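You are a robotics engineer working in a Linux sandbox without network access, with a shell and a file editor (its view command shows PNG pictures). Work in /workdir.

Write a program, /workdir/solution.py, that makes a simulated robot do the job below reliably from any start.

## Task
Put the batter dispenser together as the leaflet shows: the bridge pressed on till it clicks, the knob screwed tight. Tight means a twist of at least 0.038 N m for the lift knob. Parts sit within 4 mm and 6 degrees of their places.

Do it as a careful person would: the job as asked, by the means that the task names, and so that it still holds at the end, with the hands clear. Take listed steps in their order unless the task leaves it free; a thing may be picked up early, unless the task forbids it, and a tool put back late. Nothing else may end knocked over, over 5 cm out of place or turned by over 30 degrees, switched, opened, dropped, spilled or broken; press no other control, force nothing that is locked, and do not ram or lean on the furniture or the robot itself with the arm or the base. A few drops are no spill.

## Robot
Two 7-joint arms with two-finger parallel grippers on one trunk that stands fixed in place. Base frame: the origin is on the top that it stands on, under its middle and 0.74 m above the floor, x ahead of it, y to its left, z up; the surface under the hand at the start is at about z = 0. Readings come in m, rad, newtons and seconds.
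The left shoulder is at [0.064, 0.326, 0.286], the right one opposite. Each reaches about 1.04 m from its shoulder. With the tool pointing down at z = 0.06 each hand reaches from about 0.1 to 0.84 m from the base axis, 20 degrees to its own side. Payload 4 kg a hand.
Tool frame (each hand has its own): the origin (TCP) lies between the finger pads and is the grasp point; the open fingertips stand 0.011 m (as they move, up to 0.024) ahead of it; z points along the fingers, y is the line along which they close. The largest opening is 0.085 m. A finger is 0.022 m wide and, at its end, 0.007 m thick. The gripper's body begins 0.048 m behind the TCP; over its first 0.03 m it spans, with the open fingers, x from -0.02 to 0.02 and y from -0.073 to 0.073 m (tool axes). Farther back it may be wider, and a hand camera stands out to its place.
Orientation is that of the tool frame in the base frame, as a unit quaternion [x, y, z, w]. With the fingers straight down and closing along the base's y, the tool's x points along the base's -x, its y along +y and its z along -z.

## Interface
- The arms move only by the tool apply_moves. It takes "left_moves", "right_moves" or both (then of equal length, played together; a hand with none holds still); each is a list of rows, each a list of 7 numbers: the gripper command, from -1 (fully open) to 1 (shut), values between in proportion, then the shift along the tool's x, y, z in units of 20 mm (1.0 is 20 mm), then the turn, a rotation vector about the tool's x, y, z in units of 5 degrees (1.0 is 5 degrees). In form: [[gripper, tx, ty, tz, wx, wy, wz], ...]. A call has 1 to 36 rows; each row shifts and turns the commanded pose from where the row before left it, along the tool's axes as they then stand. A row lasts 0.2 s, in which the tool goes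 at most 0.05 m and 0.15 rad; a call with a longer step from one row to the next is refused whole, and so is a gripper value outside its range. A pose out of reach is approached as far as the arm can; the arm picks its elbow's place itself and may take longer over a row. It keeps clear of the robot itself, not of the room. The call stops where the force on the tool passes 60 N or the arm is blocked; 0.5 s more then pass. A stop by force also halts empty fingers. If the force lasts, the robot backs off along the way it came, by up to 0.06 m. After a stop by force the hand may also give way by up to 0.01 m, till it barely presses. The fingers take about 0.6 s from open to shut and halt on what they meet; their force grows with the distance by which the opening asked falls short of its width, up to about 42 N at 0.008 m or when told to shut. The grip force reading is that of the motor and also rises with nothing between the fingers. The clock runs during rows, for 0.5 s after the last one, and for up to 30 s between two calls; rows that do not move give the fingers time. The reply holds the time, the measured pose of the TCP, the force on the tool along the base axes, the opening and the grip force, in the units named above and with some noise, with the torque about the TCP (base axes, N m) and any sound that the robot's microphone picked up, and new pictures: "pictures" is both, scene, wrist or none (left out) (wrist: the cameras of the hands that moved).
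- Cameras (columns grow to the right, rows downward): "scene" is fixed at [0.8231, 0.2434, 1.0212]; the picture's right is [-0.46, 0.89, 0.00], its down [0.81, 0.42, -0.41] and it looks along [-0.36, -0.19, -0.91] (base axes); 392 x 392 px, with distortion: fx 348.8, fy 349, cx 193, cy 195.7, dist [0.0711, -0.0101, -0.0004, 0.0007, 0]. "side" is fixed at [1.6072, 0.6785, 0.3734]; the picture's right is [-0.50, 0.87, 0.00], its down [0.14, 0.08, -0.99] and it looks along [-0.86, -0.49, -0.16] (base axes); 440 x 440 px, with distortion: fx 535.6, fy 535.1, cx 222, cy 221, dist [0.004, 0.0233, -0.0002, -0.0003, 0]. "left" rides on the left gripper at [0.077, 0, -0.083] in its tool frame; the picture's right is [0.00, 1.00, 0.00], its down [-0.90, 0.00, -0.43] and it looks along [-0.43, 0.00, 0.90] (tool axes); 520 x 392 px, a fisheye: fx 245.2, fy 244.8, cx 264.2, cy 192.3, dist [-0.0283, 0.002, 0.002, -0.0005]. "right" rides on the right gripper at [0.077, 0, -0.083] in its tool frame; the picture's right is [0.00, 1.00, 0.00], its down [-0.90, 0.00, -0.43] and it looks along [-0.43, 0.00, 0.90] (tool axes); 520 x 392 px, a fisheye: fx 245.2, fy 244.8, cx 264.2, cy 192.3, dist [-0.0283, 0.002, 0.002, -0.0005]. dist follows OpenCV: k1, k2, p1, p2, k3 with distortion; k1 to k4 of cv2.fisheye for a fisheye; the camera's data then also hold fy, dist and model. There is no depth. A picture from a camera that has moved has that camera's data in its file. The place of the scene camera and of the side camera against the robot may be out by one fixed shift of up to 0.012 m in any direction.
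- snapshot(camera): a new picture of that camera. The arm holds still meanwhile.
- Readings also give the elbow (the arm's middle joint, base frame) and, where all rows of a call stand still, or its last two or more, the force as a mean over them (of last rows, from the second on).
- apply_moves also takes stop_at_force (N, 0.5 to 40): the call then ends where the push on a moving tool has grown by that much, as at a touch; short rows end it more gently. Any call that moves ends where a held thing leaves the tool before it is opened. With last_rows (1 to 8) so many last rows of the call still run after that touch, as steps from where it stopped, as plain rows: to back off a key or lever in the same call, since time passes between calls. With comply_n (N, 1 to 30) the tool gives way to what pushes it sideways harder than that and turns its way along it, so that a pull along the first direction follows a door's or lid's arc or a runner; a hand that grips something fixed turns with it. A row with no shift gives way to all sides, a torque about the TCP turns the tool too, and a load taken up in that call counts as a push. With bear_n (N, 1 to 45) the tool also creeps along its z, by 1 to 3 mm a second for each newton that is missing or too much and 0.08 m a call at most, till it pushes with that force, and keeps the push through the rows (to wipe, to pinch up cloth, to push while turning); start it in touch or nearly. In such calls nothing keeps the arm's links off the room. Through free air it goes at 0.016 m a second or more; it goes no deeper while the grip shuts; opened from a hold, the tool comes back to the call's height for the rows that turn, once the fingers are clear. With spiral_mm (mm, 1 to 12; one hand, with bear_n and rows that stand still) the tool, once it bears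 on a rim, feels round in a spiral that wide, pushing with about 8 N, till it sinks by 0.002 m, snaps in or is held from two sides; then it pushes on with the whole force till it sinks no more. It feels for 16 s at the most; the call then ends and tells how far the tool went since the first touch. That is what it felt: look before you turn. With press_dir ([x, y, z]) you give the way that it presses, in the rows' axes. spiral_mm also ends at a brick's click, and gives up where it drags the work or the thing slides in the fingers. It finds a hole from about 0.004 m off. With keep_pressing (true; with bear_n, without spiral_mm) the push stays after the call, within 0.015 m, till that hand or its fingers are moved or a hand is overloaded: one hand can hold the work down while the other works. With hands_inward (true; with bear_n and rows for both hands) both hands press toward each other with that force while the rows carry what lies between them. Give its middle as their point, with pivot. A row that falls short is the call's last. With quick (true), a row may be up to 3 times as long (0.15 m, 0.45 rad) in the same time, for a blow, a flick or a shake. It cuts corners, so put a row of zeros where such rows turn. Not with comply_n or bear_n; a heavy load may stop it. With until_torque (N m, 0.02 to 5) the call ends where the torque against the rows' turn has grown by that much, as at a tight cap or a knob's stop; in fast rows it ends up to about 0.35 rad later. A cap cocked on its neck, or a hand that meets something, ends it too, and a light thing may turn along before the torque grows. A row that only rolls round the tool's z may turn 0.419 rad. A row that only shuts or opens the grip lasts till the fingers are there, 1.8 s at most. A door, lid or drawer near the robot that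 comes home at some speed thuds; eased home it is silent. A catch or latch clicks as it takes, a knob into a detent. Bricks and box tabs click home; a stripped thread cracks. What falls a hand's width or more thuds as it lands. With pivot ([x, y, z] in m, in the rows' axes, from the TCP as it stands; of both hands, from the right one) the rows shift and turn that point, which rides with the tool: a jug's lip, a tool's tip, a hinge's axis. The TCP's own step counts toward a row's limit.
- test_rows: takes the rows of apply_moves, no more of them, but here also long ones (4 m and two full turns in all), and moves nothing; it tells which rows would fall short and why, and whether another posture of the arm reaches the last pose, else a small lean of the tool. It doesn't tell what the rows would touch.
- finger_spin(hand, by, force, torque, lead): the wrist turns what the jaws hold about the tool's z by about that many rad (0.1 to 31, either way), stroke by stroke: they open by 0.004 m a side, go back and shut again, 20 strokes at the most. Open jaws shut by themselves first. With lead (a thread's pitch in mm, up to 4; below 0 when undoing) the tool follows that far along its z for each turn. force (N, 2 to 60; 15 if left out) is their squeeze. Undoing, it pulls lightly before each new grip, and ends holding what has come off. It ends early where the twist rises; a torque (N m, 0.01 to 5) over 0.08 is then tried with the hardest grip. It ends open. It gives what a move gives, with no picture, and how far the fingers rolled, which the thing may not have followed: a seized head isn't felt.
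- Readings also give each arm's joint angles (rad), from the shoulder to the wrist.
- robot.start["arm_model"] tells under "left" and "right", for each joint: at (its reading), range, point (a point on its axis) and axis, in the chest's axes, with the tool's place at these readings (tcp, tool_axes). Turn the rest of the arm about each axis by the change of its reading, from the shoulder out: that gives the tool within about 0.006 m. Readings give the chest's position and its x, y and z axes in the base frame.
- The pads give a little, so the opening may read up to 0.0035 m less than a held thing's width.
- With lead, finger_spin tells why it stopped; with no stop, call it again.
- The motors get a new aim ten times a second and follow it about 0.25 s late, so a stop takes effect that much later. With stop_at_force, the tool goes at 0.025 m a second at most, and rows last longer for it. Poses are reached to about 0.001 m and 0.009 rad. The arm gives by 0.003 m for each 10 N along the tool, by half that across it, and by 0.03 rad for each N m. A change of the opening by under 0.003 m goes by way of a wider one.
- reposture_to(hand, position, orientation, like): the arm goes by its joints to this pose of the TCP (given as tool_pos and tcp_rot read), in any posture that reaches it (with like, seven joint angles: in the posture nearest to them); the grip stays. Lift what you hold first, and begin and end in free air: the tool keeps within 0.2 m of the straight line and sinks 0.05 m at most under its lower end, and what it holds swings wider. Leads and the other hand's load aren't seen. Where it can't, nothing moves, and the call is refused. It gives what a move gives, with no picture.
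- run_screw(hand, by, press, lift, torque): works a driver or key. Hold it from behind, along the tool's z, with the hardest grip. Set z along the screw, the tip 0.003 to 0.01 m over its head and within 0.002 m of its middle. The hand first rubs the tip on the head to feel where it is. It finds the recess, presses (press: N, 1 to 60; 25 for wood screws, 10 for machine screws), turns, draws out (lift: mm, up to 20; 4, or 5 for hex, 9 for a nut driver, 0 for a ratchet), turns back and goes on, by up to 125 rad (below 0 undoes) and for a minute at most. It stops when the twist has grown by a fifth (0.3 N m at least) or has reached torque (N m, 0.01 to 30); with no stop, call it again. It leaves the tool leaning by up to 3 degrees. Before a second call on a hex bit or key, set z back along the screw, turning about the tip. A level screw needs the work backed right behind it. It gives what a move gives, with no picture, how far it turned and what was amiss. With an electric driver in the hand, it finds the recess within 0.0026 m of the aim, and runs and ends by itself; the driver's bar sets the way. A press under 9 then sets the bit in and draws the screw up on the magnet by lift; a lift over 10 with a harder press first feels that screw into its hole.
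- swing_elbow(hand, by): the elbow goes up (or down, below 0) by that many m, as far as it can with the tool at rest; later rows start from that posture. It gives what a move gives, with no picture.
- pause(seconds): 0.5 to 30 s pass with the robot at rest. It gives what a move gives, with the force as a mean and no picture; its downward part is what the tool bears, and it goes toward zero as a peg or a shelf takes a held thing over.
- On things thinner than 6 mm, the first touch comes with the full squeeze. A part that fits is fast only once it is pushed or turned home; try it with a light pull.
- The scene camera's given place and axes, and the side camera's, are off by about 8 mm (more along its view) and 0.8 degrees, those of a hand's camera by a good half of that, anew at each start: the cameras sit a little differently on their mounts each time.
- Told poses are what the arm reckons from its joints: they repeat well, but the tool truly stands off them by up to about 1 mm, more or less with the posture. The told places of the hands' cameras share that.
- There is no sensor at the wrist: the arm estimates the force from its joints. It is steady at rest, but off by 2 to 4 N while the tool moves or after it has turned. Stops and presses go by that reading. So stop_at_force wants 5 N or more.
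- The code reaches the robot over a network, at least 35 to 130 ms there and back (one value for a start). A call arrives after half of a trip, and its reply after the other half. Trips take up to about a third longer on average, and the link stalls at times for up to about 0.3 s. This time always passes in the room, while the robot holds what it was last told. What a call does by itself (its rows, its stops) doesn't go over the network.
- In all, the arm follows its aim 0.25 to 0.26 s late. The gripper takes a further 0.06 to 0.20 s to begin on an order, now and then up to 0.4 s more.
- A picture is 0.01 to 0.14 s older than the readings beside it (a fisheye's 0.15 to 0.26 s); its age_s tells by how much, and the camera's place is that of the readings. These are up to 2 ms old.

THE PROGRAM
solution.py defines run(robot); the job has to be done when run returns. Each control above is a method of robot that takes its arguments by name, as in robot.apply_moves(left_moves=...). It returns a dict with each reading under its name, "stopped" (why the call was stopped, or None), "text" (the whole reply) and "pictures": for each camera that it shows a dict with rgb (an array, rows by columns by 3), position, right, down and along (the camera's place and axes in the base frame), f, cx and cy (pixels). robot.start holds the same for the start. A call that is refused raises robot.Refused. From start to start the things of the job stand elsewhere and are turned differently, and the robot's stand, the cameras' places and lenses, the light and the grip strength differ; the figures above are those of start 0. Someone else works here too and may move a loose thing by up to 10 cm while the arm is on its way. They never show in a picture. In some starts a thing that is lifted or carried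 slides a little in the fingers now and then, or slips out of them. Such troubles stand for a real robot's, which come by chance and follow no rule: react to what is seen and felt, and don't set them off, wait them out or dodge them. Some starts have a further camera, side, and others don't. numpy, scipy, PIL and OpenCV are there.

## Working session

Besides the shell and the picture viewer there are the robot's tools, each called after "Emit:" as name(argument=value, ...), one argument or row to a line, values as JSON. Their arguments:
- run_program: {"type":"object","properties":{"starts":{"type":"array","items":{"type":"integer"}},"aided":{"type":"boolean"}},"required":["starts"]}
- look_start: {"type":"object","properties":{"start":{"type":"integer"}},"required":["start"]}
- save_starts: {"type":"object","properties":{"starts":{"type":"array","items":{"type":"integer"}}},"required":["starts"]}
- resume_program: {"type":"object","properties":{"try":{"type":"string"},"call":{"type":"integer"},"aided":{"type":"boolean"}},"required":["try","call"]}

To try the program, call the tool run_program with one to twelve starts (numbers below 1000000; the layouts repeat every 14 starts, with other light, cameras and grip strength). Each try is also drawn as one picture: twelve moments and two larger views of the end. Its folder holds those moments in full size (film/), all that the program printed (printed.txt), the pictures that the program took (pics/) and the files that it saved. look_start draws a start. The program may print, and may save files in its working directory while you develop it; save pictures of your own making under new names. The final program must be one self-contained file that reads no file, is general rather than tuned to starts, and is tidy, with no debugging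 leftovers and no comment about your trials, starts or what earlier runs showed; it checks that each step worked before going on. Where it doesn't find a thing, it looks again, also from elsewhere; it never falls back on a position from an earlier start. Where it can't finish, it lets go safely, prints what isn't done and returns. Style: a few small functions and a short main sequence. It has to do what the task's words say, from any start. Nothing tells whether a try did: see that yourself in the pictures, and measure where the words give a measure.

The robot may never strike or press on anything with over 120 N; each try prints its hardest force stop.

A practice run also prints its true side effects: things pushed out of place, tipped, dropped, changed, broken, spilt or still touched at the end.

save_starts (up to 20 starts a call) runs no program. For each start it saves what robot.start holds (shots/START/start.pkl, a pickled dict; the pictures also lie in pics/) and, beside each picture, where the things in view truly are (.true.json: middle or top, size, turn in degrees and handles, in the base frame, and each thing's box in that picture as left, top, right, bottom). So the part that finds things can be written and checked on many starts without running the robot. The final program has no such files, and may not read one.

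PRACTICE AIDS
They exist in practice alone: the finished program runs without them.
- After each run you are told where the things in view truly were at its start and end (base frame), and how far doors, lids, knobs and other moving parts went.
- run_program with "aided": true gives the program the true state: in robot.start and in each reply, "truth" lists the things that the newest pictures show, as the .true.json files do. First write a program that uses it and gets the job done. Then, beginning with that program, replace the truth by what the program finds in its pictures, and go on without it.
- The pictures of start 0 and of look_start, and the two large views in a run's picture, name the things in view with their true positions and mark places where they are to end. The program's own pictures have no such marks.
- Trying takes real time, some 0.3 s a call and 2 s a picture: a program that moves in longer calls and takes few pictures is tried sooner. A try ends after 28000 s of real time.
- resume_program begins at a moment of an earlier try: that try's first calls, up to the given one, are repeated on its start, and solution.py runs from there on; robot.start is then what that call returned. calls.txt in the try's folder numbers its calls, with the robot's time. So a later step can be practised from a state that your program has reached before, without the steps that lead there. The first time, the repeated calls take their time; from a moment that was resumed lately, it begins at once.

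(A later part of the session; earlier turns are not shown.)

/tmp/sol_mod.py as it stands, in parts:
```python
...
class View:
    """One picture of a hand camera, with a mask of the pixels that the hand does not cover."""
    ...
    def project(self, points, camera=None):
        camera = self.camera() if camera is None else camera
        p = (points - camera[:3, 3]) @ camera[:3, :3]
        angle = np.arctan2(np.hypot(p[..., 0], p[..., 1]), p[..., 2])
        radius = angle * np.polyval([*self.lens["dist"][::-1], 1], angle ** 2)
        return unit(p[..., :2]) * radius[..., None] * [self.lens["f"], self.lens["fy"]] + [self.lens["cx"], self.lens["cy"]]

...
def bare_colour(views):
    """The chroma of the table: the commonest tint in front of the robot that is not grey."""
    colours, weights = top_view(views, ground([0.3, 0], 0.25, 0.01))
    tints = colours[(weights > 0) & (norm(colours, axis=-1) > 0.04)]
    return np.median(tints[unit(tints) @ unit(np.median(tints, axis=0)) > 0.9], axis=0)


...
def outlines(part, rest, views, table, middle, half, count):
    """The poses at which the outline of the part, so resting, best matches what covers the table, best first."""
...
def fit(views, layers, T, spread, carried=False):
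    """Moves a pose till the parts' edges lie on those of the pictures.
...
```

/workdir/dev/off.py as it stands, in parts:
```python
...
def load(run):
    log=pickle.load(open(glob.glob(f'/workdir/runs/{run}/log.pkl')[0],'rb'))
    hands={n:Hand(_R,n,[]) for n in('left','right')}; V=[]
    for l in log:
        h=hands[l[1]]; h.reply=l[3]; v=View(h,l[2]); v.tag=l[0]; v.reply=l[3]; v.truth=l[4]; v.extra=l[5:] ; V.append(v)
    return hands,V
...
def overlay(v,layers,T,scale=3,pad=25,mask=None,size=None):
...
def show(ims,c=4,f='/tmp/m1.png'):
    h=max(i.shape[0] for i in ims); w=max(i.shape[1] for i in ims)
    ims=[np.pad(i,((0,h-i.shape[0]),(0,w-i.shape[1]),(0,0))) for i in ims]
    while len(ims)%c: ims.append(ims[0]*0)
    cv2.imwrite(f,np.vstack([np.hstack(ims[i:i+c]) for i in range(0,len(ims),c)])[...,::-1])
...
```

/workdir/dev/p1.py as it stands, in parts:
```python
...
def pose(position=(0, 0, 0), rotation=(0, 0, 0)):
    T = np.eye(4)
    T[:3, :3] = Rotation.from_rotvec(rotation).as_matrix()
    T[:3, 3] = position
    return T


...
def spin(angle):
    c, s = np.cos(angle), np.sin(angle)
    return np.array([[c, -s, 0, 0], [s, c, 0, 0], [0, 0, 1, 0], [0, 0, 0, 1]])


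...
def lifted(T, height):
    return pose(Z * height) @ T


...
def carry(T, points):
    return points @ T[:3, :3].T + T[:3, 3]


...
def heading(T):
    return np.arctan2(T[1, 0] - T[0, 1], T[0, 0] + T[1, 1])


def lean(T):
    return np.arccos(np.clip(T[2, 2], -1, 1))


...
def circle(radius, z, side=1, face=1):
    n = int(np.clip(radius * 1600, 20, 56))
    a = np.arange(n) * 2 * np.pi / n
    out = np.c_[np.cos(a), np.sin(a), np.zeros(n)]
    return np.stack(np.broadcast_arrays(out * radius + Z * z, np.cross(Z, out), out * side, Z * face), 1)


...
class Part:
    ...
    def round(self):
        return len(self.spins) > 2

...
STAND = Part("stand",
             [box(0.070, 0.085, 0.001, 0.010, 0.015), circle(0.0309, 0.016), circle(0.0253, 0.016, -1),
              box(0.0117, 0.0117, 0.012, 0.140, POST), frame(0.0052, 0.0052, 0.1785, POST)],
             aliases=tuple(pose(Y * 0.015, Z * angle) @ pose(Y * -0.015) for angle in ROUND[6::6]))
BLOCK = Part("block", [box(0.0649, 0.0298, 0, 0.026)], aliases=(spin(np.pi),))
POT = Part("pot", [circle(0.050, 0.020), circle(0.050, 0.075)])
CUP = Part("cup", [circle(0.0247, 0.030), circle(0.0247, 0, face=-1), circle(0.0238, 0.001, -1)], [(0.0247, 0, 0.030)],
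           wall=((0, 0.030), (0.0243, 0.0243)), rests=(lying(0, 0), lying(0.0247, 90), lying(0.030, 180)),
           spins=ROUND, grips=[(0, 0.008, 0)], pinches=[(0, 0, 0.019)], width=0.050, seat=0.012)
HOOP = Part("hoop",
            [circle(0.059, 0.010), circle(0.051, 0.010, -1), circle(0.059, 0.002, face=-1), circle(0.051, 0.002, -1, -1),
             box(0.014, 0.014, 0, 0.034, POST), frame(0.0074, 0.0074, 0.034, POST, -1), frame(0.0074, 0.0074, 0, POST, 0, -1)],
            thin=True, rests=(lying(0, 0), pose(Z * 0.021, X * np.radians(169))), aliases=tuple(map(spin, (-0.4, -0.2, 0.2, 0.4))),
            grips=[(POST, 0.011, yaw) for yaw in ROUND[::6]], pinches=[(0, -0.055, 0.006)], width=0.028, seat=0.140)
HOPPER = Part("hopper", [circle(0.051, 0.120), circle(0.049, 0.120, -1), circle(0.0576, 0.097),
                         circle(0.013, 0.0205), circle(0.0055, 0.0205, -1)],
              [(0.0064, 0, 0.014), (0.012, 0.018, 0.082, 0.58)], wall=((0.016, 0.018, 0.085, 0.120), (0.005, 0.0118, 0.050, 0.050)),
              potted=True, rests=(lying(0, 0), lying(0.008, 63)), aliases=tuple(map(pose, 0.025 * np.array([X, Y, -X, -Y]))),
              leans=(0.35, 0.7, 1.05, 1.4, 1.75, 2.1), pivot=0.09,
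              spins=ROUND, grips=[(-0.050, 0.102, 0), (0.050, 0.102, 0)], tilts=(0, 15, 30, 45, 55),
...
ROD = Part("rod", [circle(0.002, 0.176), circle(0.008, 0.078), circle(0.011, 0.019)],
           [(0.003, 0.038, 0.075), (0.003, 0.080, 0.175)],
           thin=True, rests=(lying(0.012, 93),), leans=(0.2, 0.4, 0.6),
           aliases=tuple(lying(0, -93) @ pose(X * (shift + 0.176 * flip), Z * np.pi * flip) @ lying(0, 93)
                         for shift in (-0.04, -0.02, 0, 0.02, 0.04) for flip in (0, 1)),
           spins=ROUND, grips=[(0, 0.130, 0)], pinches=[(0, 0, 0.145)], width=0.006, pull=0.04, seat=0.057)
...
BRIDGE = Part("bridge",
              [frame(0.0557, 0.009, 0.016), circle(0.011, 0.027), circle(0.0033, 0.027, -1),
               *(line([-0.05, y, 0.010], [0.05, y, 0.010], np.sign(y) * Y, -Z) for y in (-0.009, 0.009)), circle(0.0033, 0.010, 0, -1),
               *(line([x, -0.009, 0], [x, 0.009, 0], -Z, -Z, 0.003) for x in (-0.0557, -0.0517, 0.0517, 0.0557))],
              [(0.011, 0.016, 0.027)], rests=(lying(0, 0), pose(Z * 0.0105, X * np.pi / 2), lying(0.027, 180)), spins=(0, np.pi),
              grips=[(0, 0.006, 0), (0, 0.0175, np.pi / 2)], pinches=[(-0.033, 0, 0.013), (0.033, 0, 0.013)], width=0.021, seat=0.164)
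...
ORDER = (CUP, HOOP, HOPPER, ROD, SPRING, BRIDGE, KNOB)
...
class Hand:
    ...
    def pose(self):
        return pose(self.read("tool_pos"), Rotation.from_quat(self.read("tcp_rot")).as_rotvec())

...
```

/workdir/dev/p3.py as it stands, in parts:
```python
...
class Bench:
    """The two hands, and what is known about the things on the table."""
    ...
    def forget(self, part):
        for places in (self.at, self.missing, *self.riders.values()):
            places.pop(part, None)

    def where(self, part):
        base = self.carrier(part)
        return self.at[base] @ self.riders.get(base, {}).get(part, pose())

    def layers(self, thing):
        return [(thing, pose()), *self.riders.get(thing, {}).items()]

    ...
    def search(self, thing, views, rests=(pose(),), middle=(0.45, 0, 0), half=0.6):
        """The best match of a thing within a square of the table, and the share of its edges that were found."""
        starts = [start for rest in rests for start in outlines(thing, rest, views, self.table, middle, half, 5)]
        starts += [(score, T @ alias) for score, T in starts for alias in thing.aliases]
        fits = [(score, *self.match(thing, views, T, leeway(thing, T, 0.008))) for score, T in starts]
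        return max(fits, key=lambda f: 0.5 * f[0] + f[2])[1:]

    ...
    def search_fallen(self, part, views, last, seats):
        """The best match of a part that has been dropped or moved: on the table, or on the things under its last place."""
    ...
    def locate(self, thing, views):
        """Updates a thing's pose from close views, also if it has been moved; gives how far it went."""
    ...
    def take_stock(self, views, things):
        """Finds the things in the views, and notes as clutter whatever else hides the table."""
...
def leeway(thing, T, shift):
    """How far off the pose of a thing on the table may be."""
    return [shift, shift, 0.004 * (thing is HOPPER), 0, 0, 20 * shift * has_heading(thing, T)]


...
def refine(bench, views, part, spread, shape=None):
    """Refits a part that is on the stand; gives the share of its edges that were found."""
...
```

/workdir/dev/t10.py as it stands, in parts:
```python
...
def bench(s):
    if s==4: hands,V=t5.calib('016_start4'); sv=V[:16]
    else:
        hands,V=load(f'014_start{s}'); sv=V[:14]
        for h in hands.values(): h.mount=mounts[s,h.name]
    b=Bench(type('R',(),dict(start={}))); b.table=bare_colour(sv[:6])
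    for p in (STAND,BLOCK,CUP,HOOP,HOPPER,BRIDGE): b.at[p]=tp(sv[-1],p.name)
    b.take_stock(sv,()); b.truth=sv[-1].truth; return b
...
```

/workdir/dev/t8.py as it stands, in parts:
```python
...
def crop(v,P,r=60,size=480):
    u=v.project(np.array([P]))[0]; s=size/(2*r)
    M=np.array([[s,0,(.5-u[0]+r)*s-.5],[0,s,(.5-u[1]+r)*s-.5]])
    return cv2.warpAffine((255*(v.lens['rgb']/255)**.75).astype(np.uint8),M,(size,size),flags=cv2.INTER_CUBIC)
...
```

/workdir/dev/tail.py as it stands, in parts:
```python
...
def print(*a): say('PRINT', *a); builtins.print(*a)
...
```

```bash
cd /workdir; ls runs/042_start101 runs/042_start101/pics | head -30; ls runs/042_start101/pics | wc -l; ls runs/042_start102/pics | tail -30; tail -90 runs/042_start102/calls.txt | awk '{printf "%s %s %s; ", $1,$2,$4}'
```

```text
runs/042_start101:
calls.txt
film
film.png
pics
printed.txt
solution.py

runs/042_start101/pics:
000_left.json
000_left.png
000_right.json
000_right.png
000_scene.json
000_scene.png
000_side.json
000_side.png
005_left.json
005_left.png
009_left.json
009_left.png
013_left.json
013_left.png
017_left.json
017_left.png
023_right.json
023_right.png
027_right.json
027_right.png
031_right.json
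384
394_right.json
394_right.png
409_right.json
409_right.png
412_right.json
412_right.png
424_right.json
424_right.png
427_right.json
427_right.png
433_right.json
433_right.png
444_left.json
444_left.png
498_left.json
498_left.png
502_left.json
502_left.png
516_left.json
516_left.png
519_left.json
519_left.png
533_left.json
533_left.png
537_left.json
537_left.png
551_left.json
551_left.png
554_left.json
554_left.png
424 991.9 apply_moves; 425 1001.2 finger_spin; 426 1006.6 apply_moves; 427 1020.8 finger_spin; 428 1023.0 apply_moves; 429 1028.3 apply_moves; 430 1040.0 finger_spin; 431 1041.2 apply_moves; 432 1043.1 apply_moves; 433 1044.5 apply_moves; 434 1047.3 reposture_to; 435 1048.5 apply_moves; 436 1049.6 apply_moves; 437 1050.8 apply_moves; 438 1051.8 apply_moves; 439 1054.7 reposture_to; 440 1057.7 reposture_to; 441 1061.0 reposture_to; 442 1064.6 reposture_to; 443 1065.6 apply_moves; 444 1067.9 reposture_to; 445 1070.4 reposture_to; 446 1071.2 apply_moves; 447 1072.2 pause; 448 1072.3 snapshot; 449 1073.7 apply_moves; 450 1074.7 pause; 451 1074.8 snapshot; 452 1079.1 apply_moves; 453 1081.6 reposture_to; 454 1086.1 apply_moves; 455 1087.7 apply_moves; 456 1088.8 apply_moves; 457 1092.0 apply_moves; 458 1093.2 apply_moves; 459 1095.2 apply_moves; 460 1096.1 apply_moves; 461 1097.5 apply_moves; 462 1099.7 reposture_to; 463 1100.4 apply_moves; 464 1101.5 pause; 465 1101.5 snapshot; 466 1103.1 apply_moves; 467 1104.2 pause; 468 1104.2 snapshot; 469 1108.0 apply_moves; 470 1110.5 reposture_to; 471 1115.0 apply_moves; 472 1116.8 apply_moves; 473 1117.8 apply_moves; 474 1121.0 apply_moves; 475 1122.0 apply_moves; 476 1123.9 apply_moves; 477 1124.9 apply_moves; 478 1126.3 apply_moves; 479 1128.3 reposture_to; 480 1129.1 apply_moves; 481 1130.2 pause; 482 1130.2 snapshot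; 483 1131.8 apply_moves; 484 1132.8 pause; 485 1132.8 snapshot; 486 1136.7 apply_moves; 487 1139.2 reposture_to; 488 1143.7 apply_moves; 489 1145.5 apply_moves; 490 1146.5 apply_moves; 491 1149.7 apply_moves; 492 1150.6 apply_moves; 493 1152.6 apply_moves; 494 1153.6 apply_moves; 495 1154.9 apply_moves; 496 1157.1 reposture_to; 497 1157.8 apply_moves; 498 1158.9 pause; 499 1159.0 snapshot; 500 1160.3 apply_moves; 501 1161.4 pause; 502 1161.5 snapshot; 503 1165.4 apply_moves; 504 1167.9 reposture_to; 505 1172.5 apply_moves; 506 1174.0 apply_moves; 507 1175.0 apply_moves; 508 1178.4 apply_moves; 509 1179.3 apply_moves; 510 1181.3 apply_moves; 511 1182.3 apply_moves; 512 1184.0 apply_moves; 513 1188.5 reposture_to; 
```

View /workdir/runs/042_start101/film.png

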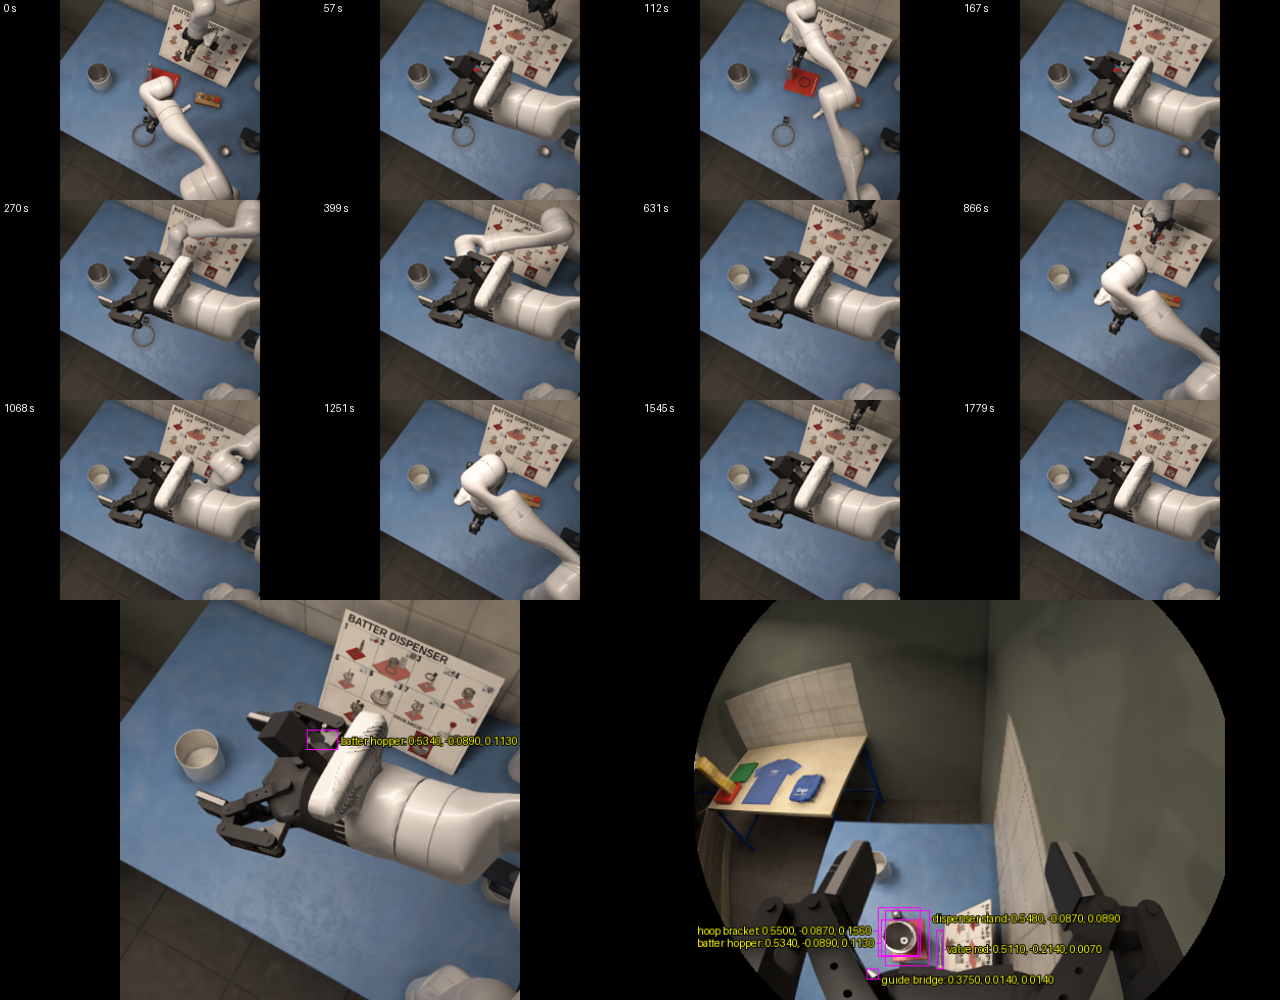

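View /workdir/runs/042_start102/film.png

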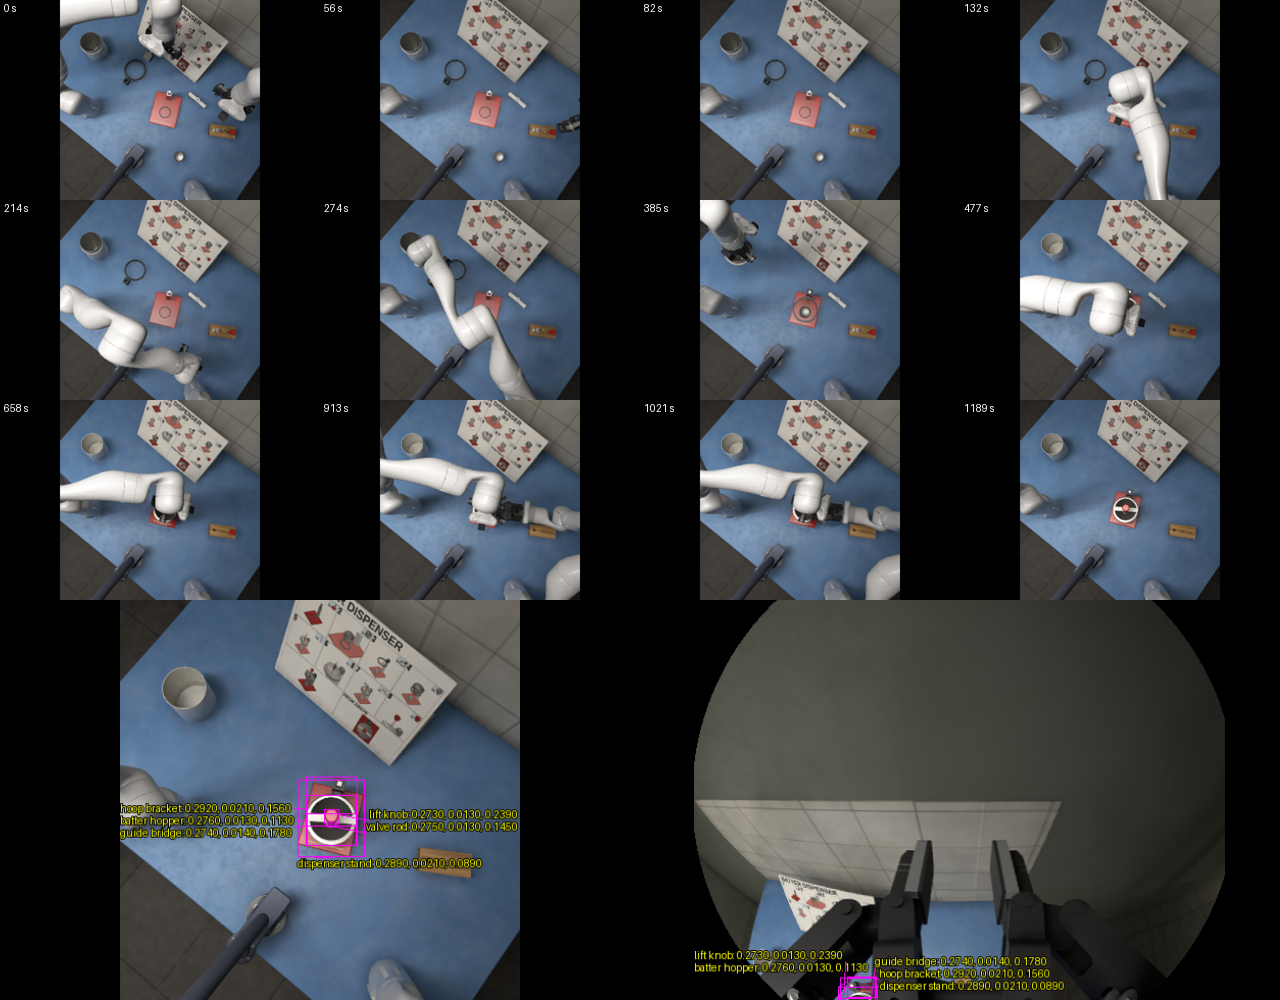

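```bash
cd /workdir; python - <<'EOF'
from PIL import Image, ImageDraw
import glob
fs=sorted(glob.glob('runs/042_start102/pics/*.png'))[-12:]
W=Image.new('RGB',(4*400,3*392))
for i,f in enumerate(fs):
    im=Image.open(f).convert('RGB').crop((60,0,460,392)); ImageDraw.Draw(im).text((5,5),f.split('/')[-1],fill='yellow'); W.paste(im,((i%4)*400,(i//4)*392))
W.save('/tmp/m1.png')
fs=sorted(glob.glob('runs/042_start101/pics/*.png'))
print([f.split('/')[-1][:-4] for f in fs])
EOF
cat runs/042_start101/printed.txt; cat runs/042_start102/pics/498_left.json; cat dev/off.py
```

```text
['000_left', '000_right', '000_scene', '000_side', '005_left', '009_left', '013_left', '017_left', '023_right', '027_right', '031_right', '035_right', '043_left', '047_left', '051_left', '055_left', '064_right', '068_right', '071_right', '075_right', '087_right', '090_right', '112_right', '115_right', '126_right', '129_right', '136_right', '139_right', '158_left', '161_left', '164_left', '167_left', '175_right', '179_right', '199_right', '202_right', '214_right', '217_right', '225_left', '228_left', '242_left', '245_left', '257_left', '260_left', '268_right', '271_right', '288_right', '291_right', '294_right', '297_right', '301_left', '304_left', '307_left', '310_left', '315_right', '318_right', '321_right', '324_right', '331_left', '334_left', '337_left', '340_left', '347_left', '351_left', '354_left', '357_left', '360_left', '363_left', '367_left', '370_left', '374_right', '377_right', '380_right', '384_right', '390_right', '393_right', '396_right', '399_right', '407_right', '410_right', '413_right', '416_right', '419_left', '423_left', '426_left', '429_left', '433_right', '436_right', '439_right', '443_right', '449_left', '452_left', '455_left', '458_left', '465_left', '469_left', '472_left', '475_left',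 '478_left', '481_left', '484_left', '487_left', '492_right', '495_right', '498_right', '501_right', '507_right', '510_right', '514_right', '517_right', '524_right', '527_right', '530_right', '533_right', '536_left', '539_left', '543_left', '546_left', '550_right', '553_right', '556_right', '559_right', '566_left', '569_left', '572_left', '575_left', '582_left', '585_left', '588_left', '591_left', '594_left', '598_left', '601_left', '604_left', '608_right', '611_right', '614_right', '617_right', '623_right', '627_right', '630_right', '633_right', '640_right', '643_right', '646_right', '649_right', '652_left', '655_left', '658_left', '662_left', '666_right', '669_right', '672_right', '675_right', '681_left', '684_left', '687_left', '690_left', '698_left', '701_left', '704_left', '707_left', '710_left', '713_left', '716_left', '719_left', '723_right', '727_right', '730_right', '733_right', '739_left', '742_left', '745_left', '748_left', '755_left', '765_left', '773_left', '776_left', '779_left', '782_left', '785_left', '788_left', '791_left', '794_left', '798_right', '802_right', '805_right', '808_right', '814_left', '817_left', '820_left', '823_left']
Trying again: the hoop slipped out.
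Trying again: the rod slipped out.
Trying again: the rod was not found.
Trying again: the rod was not found.
Trying again: the rod was not found.
Trying again: the rod was not found.
Trying again: the rod was not found.
Trying again: the rod was not found.
Trying again: the hand did not get to the rod.
Trying again: the rod is not where it was.
Trying again: the rod was not found.
Not done: too many tries failed. Not mounted: rod, spring, bridge, knob.
{"position": [0.2517, -0.0588, 0.402], "right": [-0.8266, -0.5629, -0.0056], "down": [-0.5095, 0.744, 0.4323], "along": [-0.2391, 0.3601, -0.9018], "f": 245.2, "cx": 264.2, "cy": 192.3, "fy": 244.8, "dist": [-0.0283, 0.002, 0.002, -0.0005], "model": "fisheye", "age_s": 0.243}"""offline helpers"""
import sys,pickle,glob,time,os
import numpy as np
src=''.join(open('/workdir/dev/'+f).read() for f in ('p1.py','p2.py','p3.py') if os.path.exists('/workdir/dev/'+f))
open('/tmp/sol_mod.py','w').write(src); sys.path.insert(0,'/tmp'); sys.dont_write_bytecode=True
from sol_mod import *
np.set_printoptions(precision=4,suppress=True,linewidth=170)
class _R: start={}
def load(run):
    log=pickle.load(open(glob.glob(f'/workdir/runs/{run}/log.pkl')[0],'rb'))
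    hands={n:Hand(_R,n,[]) for n in('left','right')}; V=[]
    for l in log:
        h=hands[l[1]]; h.reply=l[3]; v=View(h,l[2]); v.tag=l[0]; v.reply=l[3]; v.truth=l[4]; v.extra=l[5:] ; V.append(v)
    return hands,V
def tp(v,n):
    t=v.truth[n]
    return pose([*t['centre'][:2],t['foot_top_z'][0]],Z*np.radians(t['yaw']))@pose(Y*dict(stand=-.015,hoop=-.0175).get(n,0))
def err(T,U,part=None):
    a=np.degrees(heading(T)-heading(U)); m=360/(len(part.spins) if part else 1)
    return '(%.1f %.1f %.1f %s)'%(*(1000*(T-U)[:3,3]),'%.1fd'%((a+m/2)%m-m/2) if m>100 else '')
def overlay(v,layers,T,scale=3,pad=25,mask=None,size=None):
    px,n,_=trace(v,layers,T,np.r_[1e-3,np.zeros(11)],v.clear if mask is None else mask)
    im=(255*(v.lens['rgb']/255)**.75).astype(np.uint8)
    if not len(px): px=np.array([[260,200.]])
    lo=np.maximum(px.min(0)-pad,0).astype(int); hi=(px.max(0)+pad).astype(int)
    if size:
        c=(lo+hi)//2; r=max(hi-lo)//2; lo=c-r; hi=c+r; scale=size/(2*r)
    M=np.array([[scale,0,(.5-lo[0])*scale-.5],[0,scale,(.5-lo[1])*scale-.5]])
    im=cv2.warpAffine(im,M,(size,size) if size else tuple(int(k) for k in (hi-lo)*scale),flags=cv2.INTER_CUBIC)
    for u in px@M[:,:2].T+M[:,2]: cv2.circle(im,(int(u[0]*16),int(u[1]*16)),18,(0,255,0),-1,cv2.LINE_AA,4)
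    return im
def show(ims,c=4,f='/tmp/m1.png'):
    h=max(i.shape[0] for i in ims); w=max(i.shape[1] for i in ims)
    ims=[np.pad(i,((0,h-i.shape[0]),(0,w-i.shape[1]),(0,0))) for i in ims]
    while len(ims)%c: ims.append(ims[0]*0)
    cv2.imwrite(f,np.vstack([np.hstack(ims[i:i+c]) for i in range(0,len(ims),c)])[...,::-1])
I4=np.eye(4)
import sol_mod
sol_mod.note=lambda *a:None
PARTS = {p.name: p for p in (POT, STAND, BLOCK, CUP, HOOP, HOPPER, ROD, SPRING, BRIDGE, KNOB)}
def state(run,name):
    st = pickle.load(open('/workdir/runs/%s/states.pkl' % run, 'rb'))[name]
    b = Bench(_R); b.at = {PARTS[n]: T for n, T in st['at'].items()}; b.table = st['table']; b.clutter = cKDTree(np.r_[b.clutter.data,st['clutter']])
    b.riders = {PARTS[k]: {PARTS[n]: T for n, T in r.items()} for k, r in st['riders'].items()}
    for h, s in zip(b.hands, st['hands']): h.mount, h.parked, h.command, h.room, h.depth = (*s, 1.0)[:5]
    return b
```

View /tmp/m1.png

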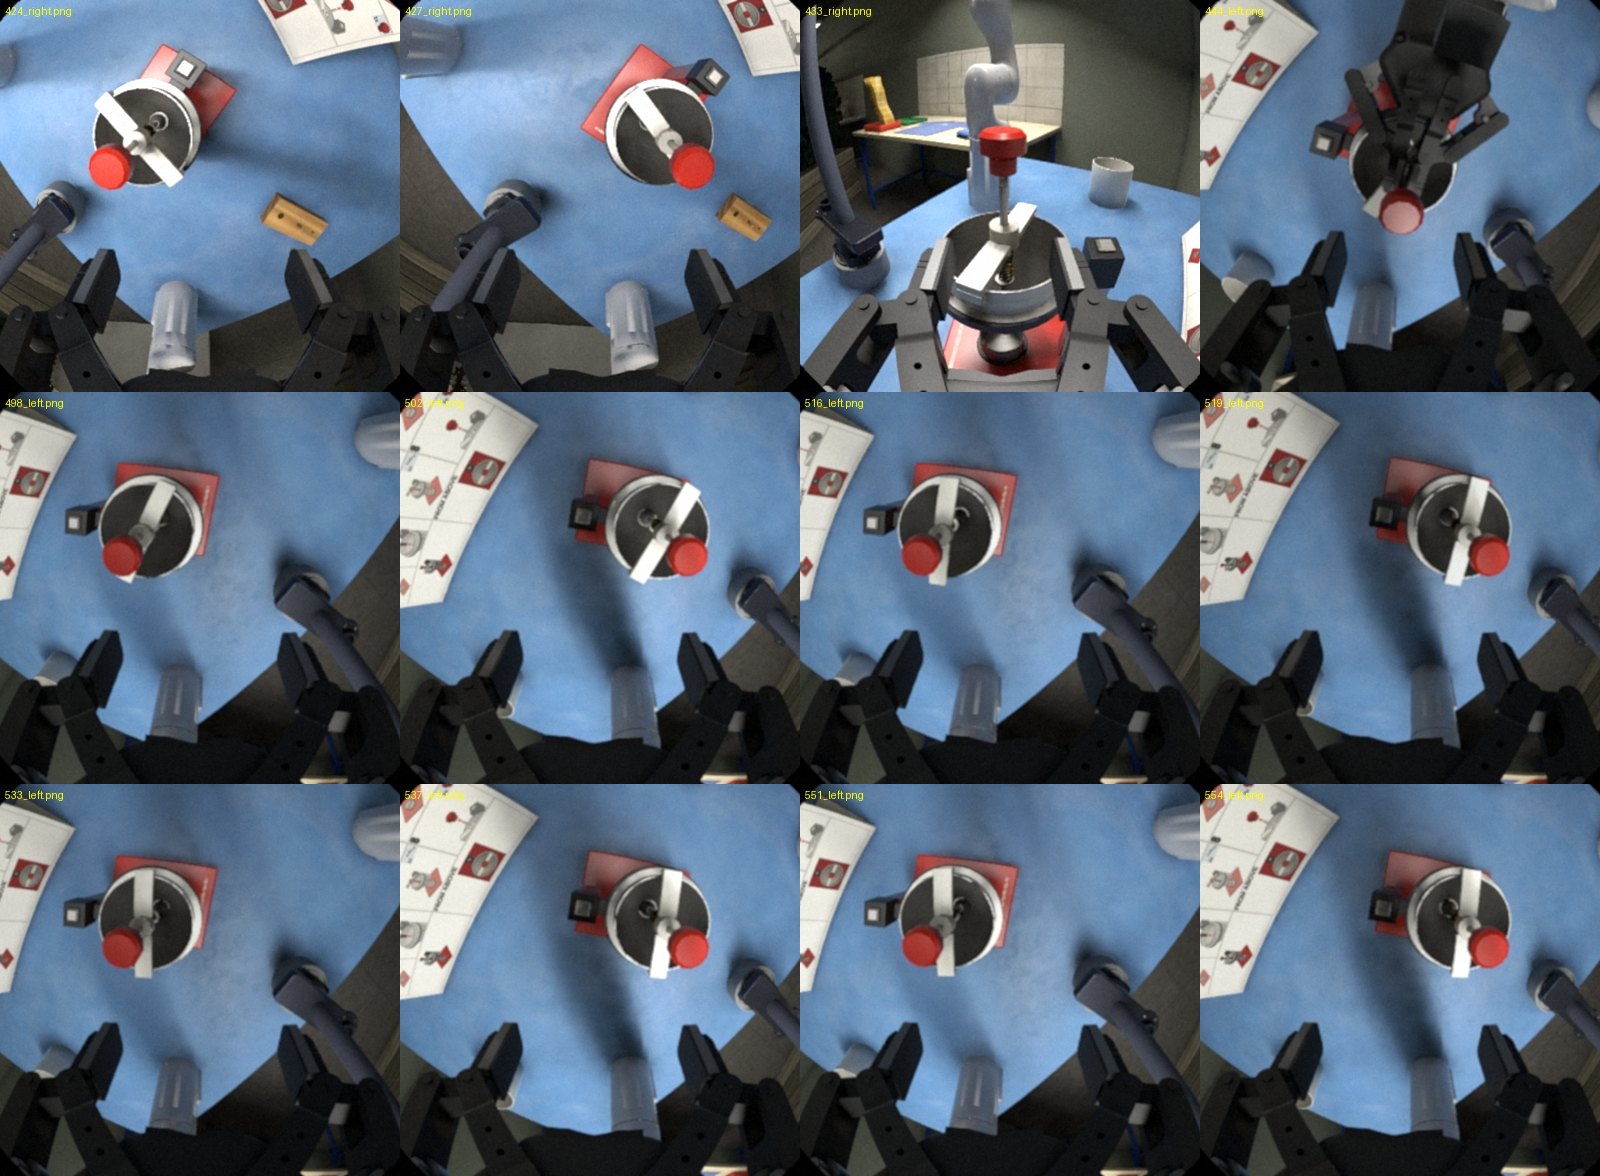

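```bash
cd /workdir/dev; cat >> off.py <<'EOF'
import json
from PIL import Image
CAM=np.eye(4); CAM[:3,:3]=np.array([[0,1,0],[-0.9018,0,-0.4322],[-0.4322,0,0.9018]]).T; CAM[:3,3]=[.077,0,-.083]
def pics(run,bench,width=lambda n:0.085):
    V={}
    for f in sorted(glob.glob(f'/workdir/runs/{run}/pics/*.png')):
        n,cam=os.path.basename(f)[:-4].split('_')
        if cam not in('left','right') or n=='000': continue
        p=json.load(open(f[:-3]+'json')); p['rgb']=np.array(Image.open(f).convert('RGB'))
        C=pose(p['position'],Rotation.from_matrix(np.array([p['right'],p['down'],p['along']]).T).as_rotvec())@inv(CAM)
        h=bench.hands[cam=='right']; h.reply={cam+'_tool_pos':C[:3,3],cam+'_tcp_rot':Rotation.from_matrix(C[:3,:3]).as_quat(),cam+'_grip_width':width(int(n))}
        V[int(n)]=View(h,p)
    return V
def begin(run):
    b=Bench(_R); V=pics(run,b); L=list(V.values())
    b.table=bare_colour(L[:8]); b.at[STAND]=b.search(STAND,L[:8])[0]
    for k in (8,12):
        T,s=fit(L[k:k+4],b.layers(STAND),b.at[STAND],[0.004,0.004,0,0,0,0.08,0.004,0.004]+[0.008]*4); b.at[STAND]=T; print('cal',s)
    b.take_stock(L[:16],(BLOCK,CUP,HOOP,HOPPER,BRIDGE))
    return b,V
def mounted(b,*parts):
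    for p in parts: b.forget(p); b.riders[STAND][p]=pose(Z*p.seat)
EOF
cat > t67.py <<'EOF'
from off import *
b,V=begin('042_start102'); mounted(b,*ORDER)
print(b.at[STAND][:3,3],np.degrees(heading(b.at[STAND])))
sk=lambda:np.degrees((heading(b.riders[STAND][BRIDGE])+np.pi/2)%np.pi-np.pi/2)
for ids in ((424,427),(433,),(498,502),(516,519),(533,537),(551,554)):
    vs=[V[i] for i in ids]
    s=refine(b,vs,BRIDGE,[0.001,0.001,0.0005,0,0,0.05]); a=sk()
    if len(ids)>1: b.locate(STAND,vs)
    s2=refine(b,vs,BRIDGE,[0.001,0.001,0.0005,0,0,0.05]); print(ids,s,a,s2,sk(),np.degrees(heading(b.at[STAND])),b.riders[STAND][BRIDGE][:3,3])
    print('   ',[('%.1f %.2f'%(np.degrees(heading(inv(b.at[STAND])@T)),s)) for a in np.radians(np.arange(-30,31,10)) for T,s in [fit(vs,[(BRIDGE,pose())],lifted(b.at[STAND],BRIDGE.seat)@spin(a),[0.001,0.001,0.0005,0,0,0.05])]])
EOF
python t67.py
```

```text
cal 0.8521545319465081
cal 0.9530148786217698
[0.2751 0.0141 0.    ] -66.23597519075503
(424, 427) 0.4607329842931937 0.0 0.44502617801047123 0.0 -66.48228334222256 [0.    0.    0.164]
    ['-17.1 0.70', '-16.9 0.69', '-16.7 0.66', '4.0 0.45', '10.5 0.49', '15.1 0.47', '30.2 0.50']
(433,) 0.5918367346938775 0.44617339623368524 0.7980769230769231 -16.105498918950424 -66.48228334222256 [-0.0007  0.0005  0.1648]
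    ['-16.6 0.77', '-16.4 0.78', '-16.3 0.78', '0.4 0.59', '14.7 0.59', '15.6 0.57', '28.1 0.57']
(498, 502) 0.7609756097560976 -17.146073858790775 0.7853658536585366 -17.108962469913948 -66.52165882612464 [-0.0006 -0.0006  0.1643]
    ['-17.3 0.78', '-17.1 0.79', '-17.0 0.79', '6.4 0.53', '9.7 0.49', '19.4 0.51', '24.4 0.48']
(516, 519) 0.47804878048780486 -17.108962469913948 0.4634146341463415 -17.108962469913948 -66.66083067463592 [-0.0006 -0.0006  0.1643]
    ['-30.2 0.49', '-21.1 0.50', '0.1 0.81', '0.3 0.83', '0.5 0.82', '23.3 0.49', '29.9 0.50']
(533, 537) 0.47317073170731705 -17.108962469913948 0.47804878048780486 -17.108962469913948 -66.48020385609978 [-0.0006 -0.0006  0.1643]
    ['-29.3 0.51', '-18.5 0.48', '-17.0 0.47', '6.4 0.82', '6.5 0.83', '6.7 0.83', '33.0 0.46']
(551, 554) 0.5365853658536586 -18.19395408660574 0.5317073170731708 -17.868022970506313 -66.05329929819375 [-0.0001 -0.0012  0.1647]
    ['-25.9 0.53', '-19.7 0.54', '-15.8 0.53', '7.9 0.81', '8.1 0.81', '8.2 0.80', '34.3 0.52']
```

```bash
cd /workdir/dev; grep -h "refine bridge" ../runs/03[0-8]*/dev.txt | awk '{print $5}' | sort -n | awk '{a[NR]=$1} END{print NR, a[1],a[2],a[3],a[5],a[10],a[int(NR/2)],a[NR]}'; cat > t68.py <<'EOF'
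from off import *
b,V=begin('042_start101'); mounted(b,CUP,HOOP,HOPPER); b.forget(ROD)
b.at[POT]=pose([.836,.065,0])
pickle.dump((b.at[STAND],),open('/tmp/x.pkl','wb'))
ims=[]
for i in (268,271,288,291,294,297,331,334,337,340,347,351):
    im=V[i].lens['rgb'].copy(); u=V[i].project(np.array([[.511,-.214,.007]]))[0]; cv2.circle(im,(int(u[0]),int(u[1])),4,(0,255,0),1); cv2.putText(im,str(i),(70,20),0,.6,(255,255,0),2); ims.append(im[:,60:460])
show(ims)
EOF
python t68.py
```

```text
129 bridge bridge bridge bridge 0.68 0.81 0.93
cal 0.9153439153439153
cal 0.9212481426448736
```

View /tmp/m1.png

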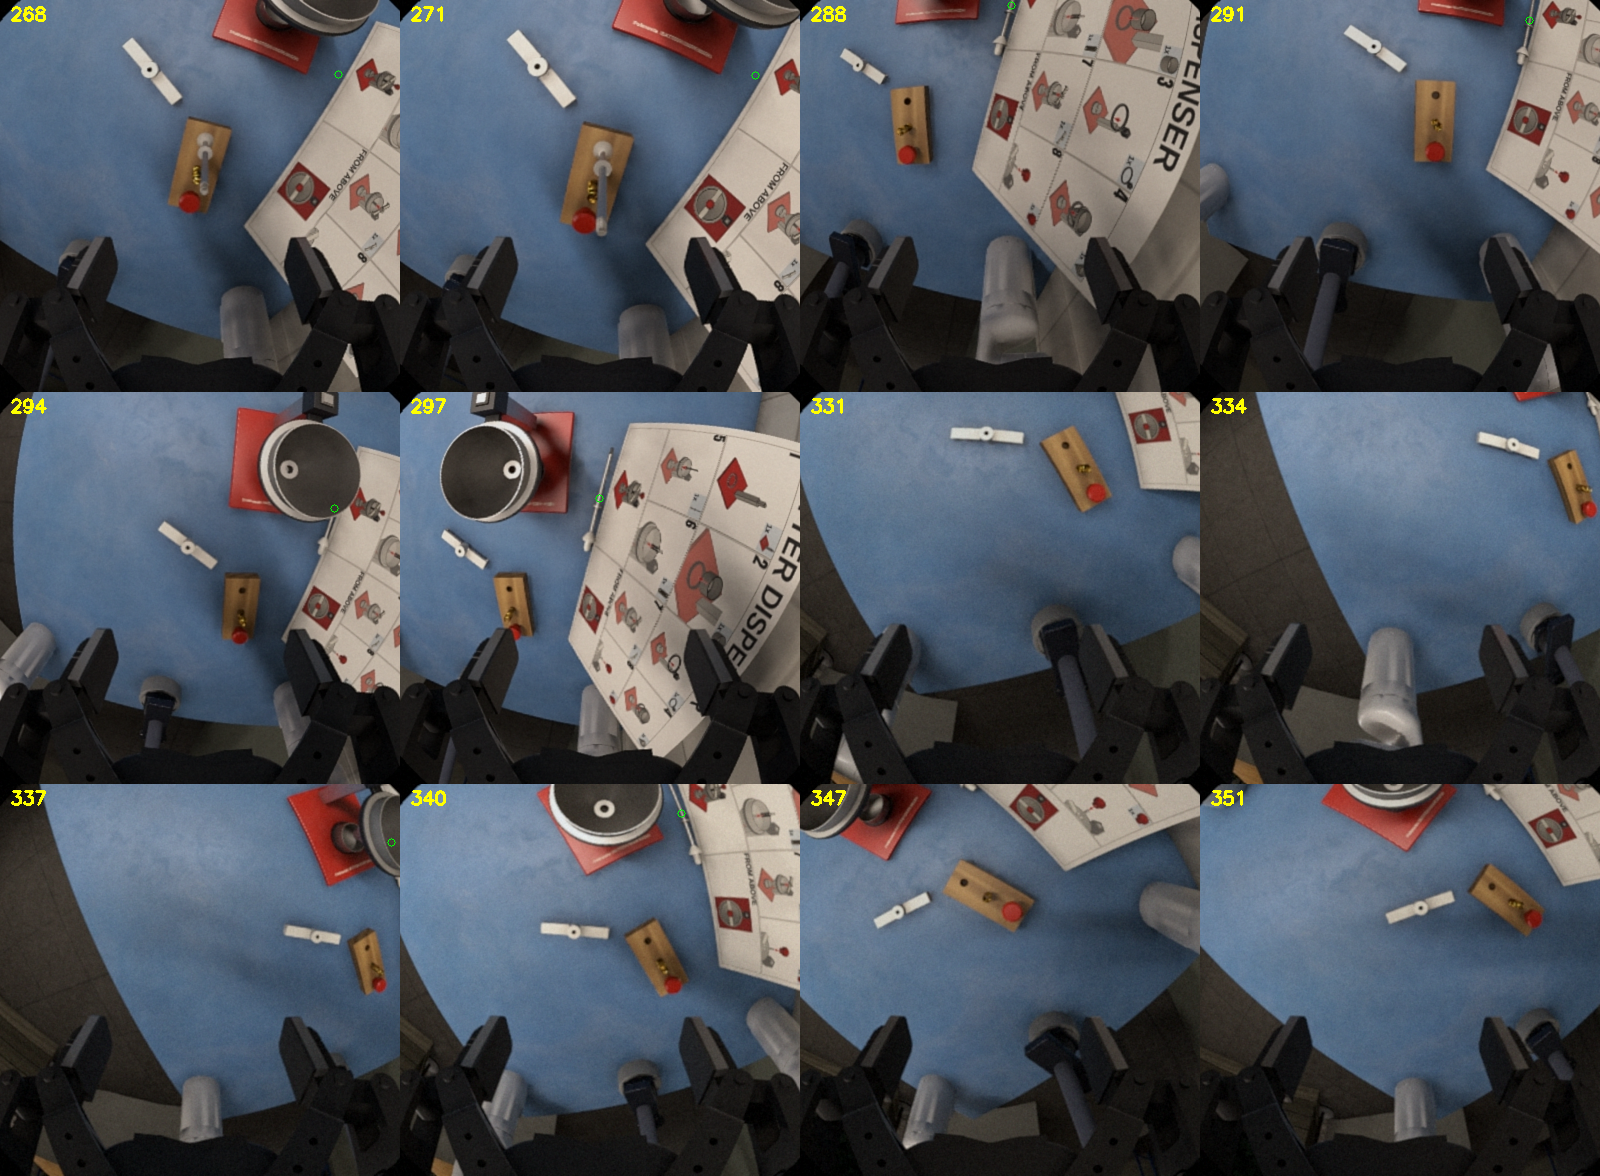

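```bash
cd /workdir/dev; cat t63.py; cat t64.py; grep -h "^refine bridge" ../runs/03[0-8]*/dev.txt | awk '{print $5}' | sort -n | head -20 | tr '\n' ' '; cat > t68.py <<'EOF'
from off import *
b,V=begin('042_start101'); mounted(b,CUP,HOOP,HOPPER); b.taken_from[ROD]=b.where(ROD); b.forget(ROD)
b.at[POT]=pose([.836,.065,0])
c=b.clutter.data; c=c[(c[:,2]<.03)&(abs(c[:,0]-.5)<.11)&(c[:,1]>-.26)&(c[:,1]<-.1)]
print(sorted({(round(x,3),round(max(c[c[:,0]==x,1]),3)) for x in c[:,0]}))
def nt(tag,p,T,s,*a): print('  ',tag,'%.2f'%s,carry(T,Z*.088),'lean %.0f'%np.degrees(lean(T)),T[:3,2])
sol_mod.note=nt
t=time.time()
T,s=b.search_fallen(ROD,[V[i] for i in (288,291,294,297)],pose([.33,-.12,.15]),[]); print(s,time.time()-t)
T,s=b.search(ROD,[V[i] for i in (301,304,307,310,315,318,321,324)],ROD.rests); nt('survey',ROD,T,s)
for sc,T in outlines(ROD,ROD.rests[0],[V[i] for i in (288,291,294,297)],b.table,np.array([.33,-.12,0]),.25,5,*([b.clutter] if 'clutter' in outlines.__code__.co_varnames else [])): nt('outline',ROD,T,sc)
T=pose([.511-.088,-.214,0])@ROD.rests[0]
for ids in ((288,291,294,297),(301,304,307,310,315,318,321,324),(297,)):
    U,s=fit([V[i] for i in ids],[(ROD,pose())],T,leeway(ROD,T,.008)); nt('true',ROD,U,s)
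show([overlay(V[i],[(ROD,pose())],U,size=500) for i in (297,340,318)],3)
EOF
python t68.py
```

```text
from off import *
import sol_mod
from multiprocessing import Pool
def job(a):
    run,only=a
    N=pickle.load(open(f'/workdir/runs/{run}/notes.pkl','rb')); out=[]
    lasts=[n for n in N if n[0]=='last' and (not only or n[1] in only)]
    if not lasts: return out
    hands,V=load(run); st=pickle.load(open(f'/workdir/runs/{run}/states.pkl','rb')); seen={}
    for _,name,j,a in lasts:
        if name not in st or name not in V[j].truth: continue
        t=V[j].truth[name]; key=(name,tuple(np.round(t['centre'],2)))
        if key in seen or norm((a[0][:3,3]-t['centre'])[:2])>.3: continue
        seen[key]=1
        part=PARTS[name]; b=state(run,name)
        for h,s in zip(hands.values(),st[name]['hands']): h.mount=s[0]
        if part is HOPPER: b.at.setdefault(POT,pose(b.at[HOPPER][:3,3]*[1,1,0]))
        b.taken_from[part]=b.where(part); b.forget(part); vs=V[j-3:j+1]
        old=[n for n in N if n[0] in('far','near') and n[2]==j]
        t0=time.time(); T,s=b.search_fallen(part,vs,a[0],b.seats(part,a[0]))
        e=part.edges()[:,0]; mid=(e.min(0)+e.max(0))/2*[0,1,1]; mid[2]=e[:,2].max()/2
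        d=1e3*(carry(T,mid)-t['centre']); bad=norm(d)>9 or abs(np.degrees(lean(T))-t['tilt'])>20
        out.append('%s %s v%d %.2f (old %.2f) %s lean %.0f/%s z %.3f %.0fs %s'%(run,name,j,s,max(n[3][1] for n in old),d.round(),np.degrees(lean(T)),t['tilt'],t['centre'][2],time.time()-t0,'<<<<' if bad else ''))
    return out
if __name__=='__main__':
    runs=[f.split('/')[-2] for f in sorted(glob.glob('/workdir/runs/%s*/notes.pkl'%sys.argv[1]))]
    with Pool(2) as p:
        for o in p.imap(job,[(r,sys.argv[2:]) for r in runs]):
            for l in o: print(l,flush=True)
from off import *
import sol_mod
run,name,j=sys.argv[1],sys.argv[2],int(sys.argv[3])
N=pickle.load(open(f'/workdir/runs/{run}/notes.pkl','rb'))
hands,V=load(run); st=pickle.load(open(f'/workdir/runs/{run}/states.pkl','rb'))
a=[n for n in N if n[0]=='last' and n[2]==j][0][3]; t=V[j].truth[name]
part=PARTS[name]; b=state(run,name)
for h,s in zip(hands.values(),st[name]['hands']): h.mount=s[0]
b.taken_from[part]=b.where(part); b.forget(part); vs=V[j-3:j+1]
sol_mod.note=lambda tag,p,T,s: print('  ',tag,'%.2f'%s,(1e3*(carry(T,Z*part.edges()[:,0,2].max()/2)-t['centre'])).round(),'lean %.0f'%np.degrees(lean(T)))
for k in range(int(sys.argv[4])): print(b.search_fallen(part,vs,a[0],b.seats(part,a[0]))[1])
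0.52 0.55 0.68 0.70 0.70 0.72 0.72 0.73 0.73 0.73 0.75 0.75 0.76 0.76 0.76 0.76 0.76 0.76 0.77 0.77 cal 0.9153439153439153
cal 0.9212481426448736
[(np.float64(0.39), np.float64(-0.23)), (np.float64(0.4), np.float64(-0.23)), (np.float64(0.41), np.float64(-0.23)), (np.float64(0.42), np.float64(-0.23)), (np.float64(0.43), np.float64(-0.23)), (np.float64(0.44), np.float64(-0.23)), (np.float64(0.45), np.float64(-0.23)), (np.float64(0.46), np.float64(-0.23)), (np.float64(0.47), np.float64(-0.23)), (np.float64(0.48), np.float64(-0.23)), (np.float64(0.49), np.float64(-0.23)), (np.float64(0.5), np.float64(-0.23)), (np.float64(0.51), np.float64(-0.23)), (np.float64(0.52), np.float64(-0.23)), (np.float64(0.53), np.float64(-0.23)), (np.float64(0.54), np.float64(-0.23)), (np.float64(0.55), np.float64(-0.23)), (np.float64(0.56), np.float64(-0.23)), (np.float64(0.57), np.float64(-0.23)), (np.float64(0.58), np.float64(-0.23)), (np.float64(0.59), np.float64(-0.23)), (np.float64(0.6), np.float64(-0.23))]
   last 0.00 [ 0.33  -0.12   0.238] lean 0 [0. 0. 1.]
   far 0.34 [ 0.3062 -0.1342  0.0074] lean 93 [-0.974  -0.2206 -0.0523]
   near 0.42 [ 0.3112 -0.234   0.0396] lean 84 [-0.3524 -0.9298  0.1063]
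0.4168466522678186 10.434141635894775
   survey 0.49 [0.3608 0.0114 0.0074] lean 93 [-0.4273 -0.9026 -0.0523]
   outline 0.01 [ 0.1944 -0.1331  0.0074] lean 93 [-0.4993  0.8648 -0.0523]
   outline 0.01 [ 0.196  -0.0572  0.0074] lean 93 [-0.     -0.9986 -0.0523]
   outline 0.01 [ 0.2632 -0.138   0.0074] lean 93 [ 0.9986  0.     -0.0523]
   outline 0.01 [0.4169 0.0618 0.0074] lean 93 [-0.3822 -0.9226 -0.0523]
   outline 0.00 [ 0.1849 -0.1622  0.0074] lean 93 [-0.3822 -0.9226 -0.0523]
   true 0.75 [ 0.5087 -0.2131  0.0074] lean 93 [ 0.9985  0.0156 -0.0523]
   true 0.43 [ 0.5062 -0.2269  0.0074] lean 93 [ 0.9985 -0.0154 -0.0523]
   true 0.93 [ 0.5093 -0.213   0.0074] lean 93 [ 0.9986  0.0119 -0.0523]
```

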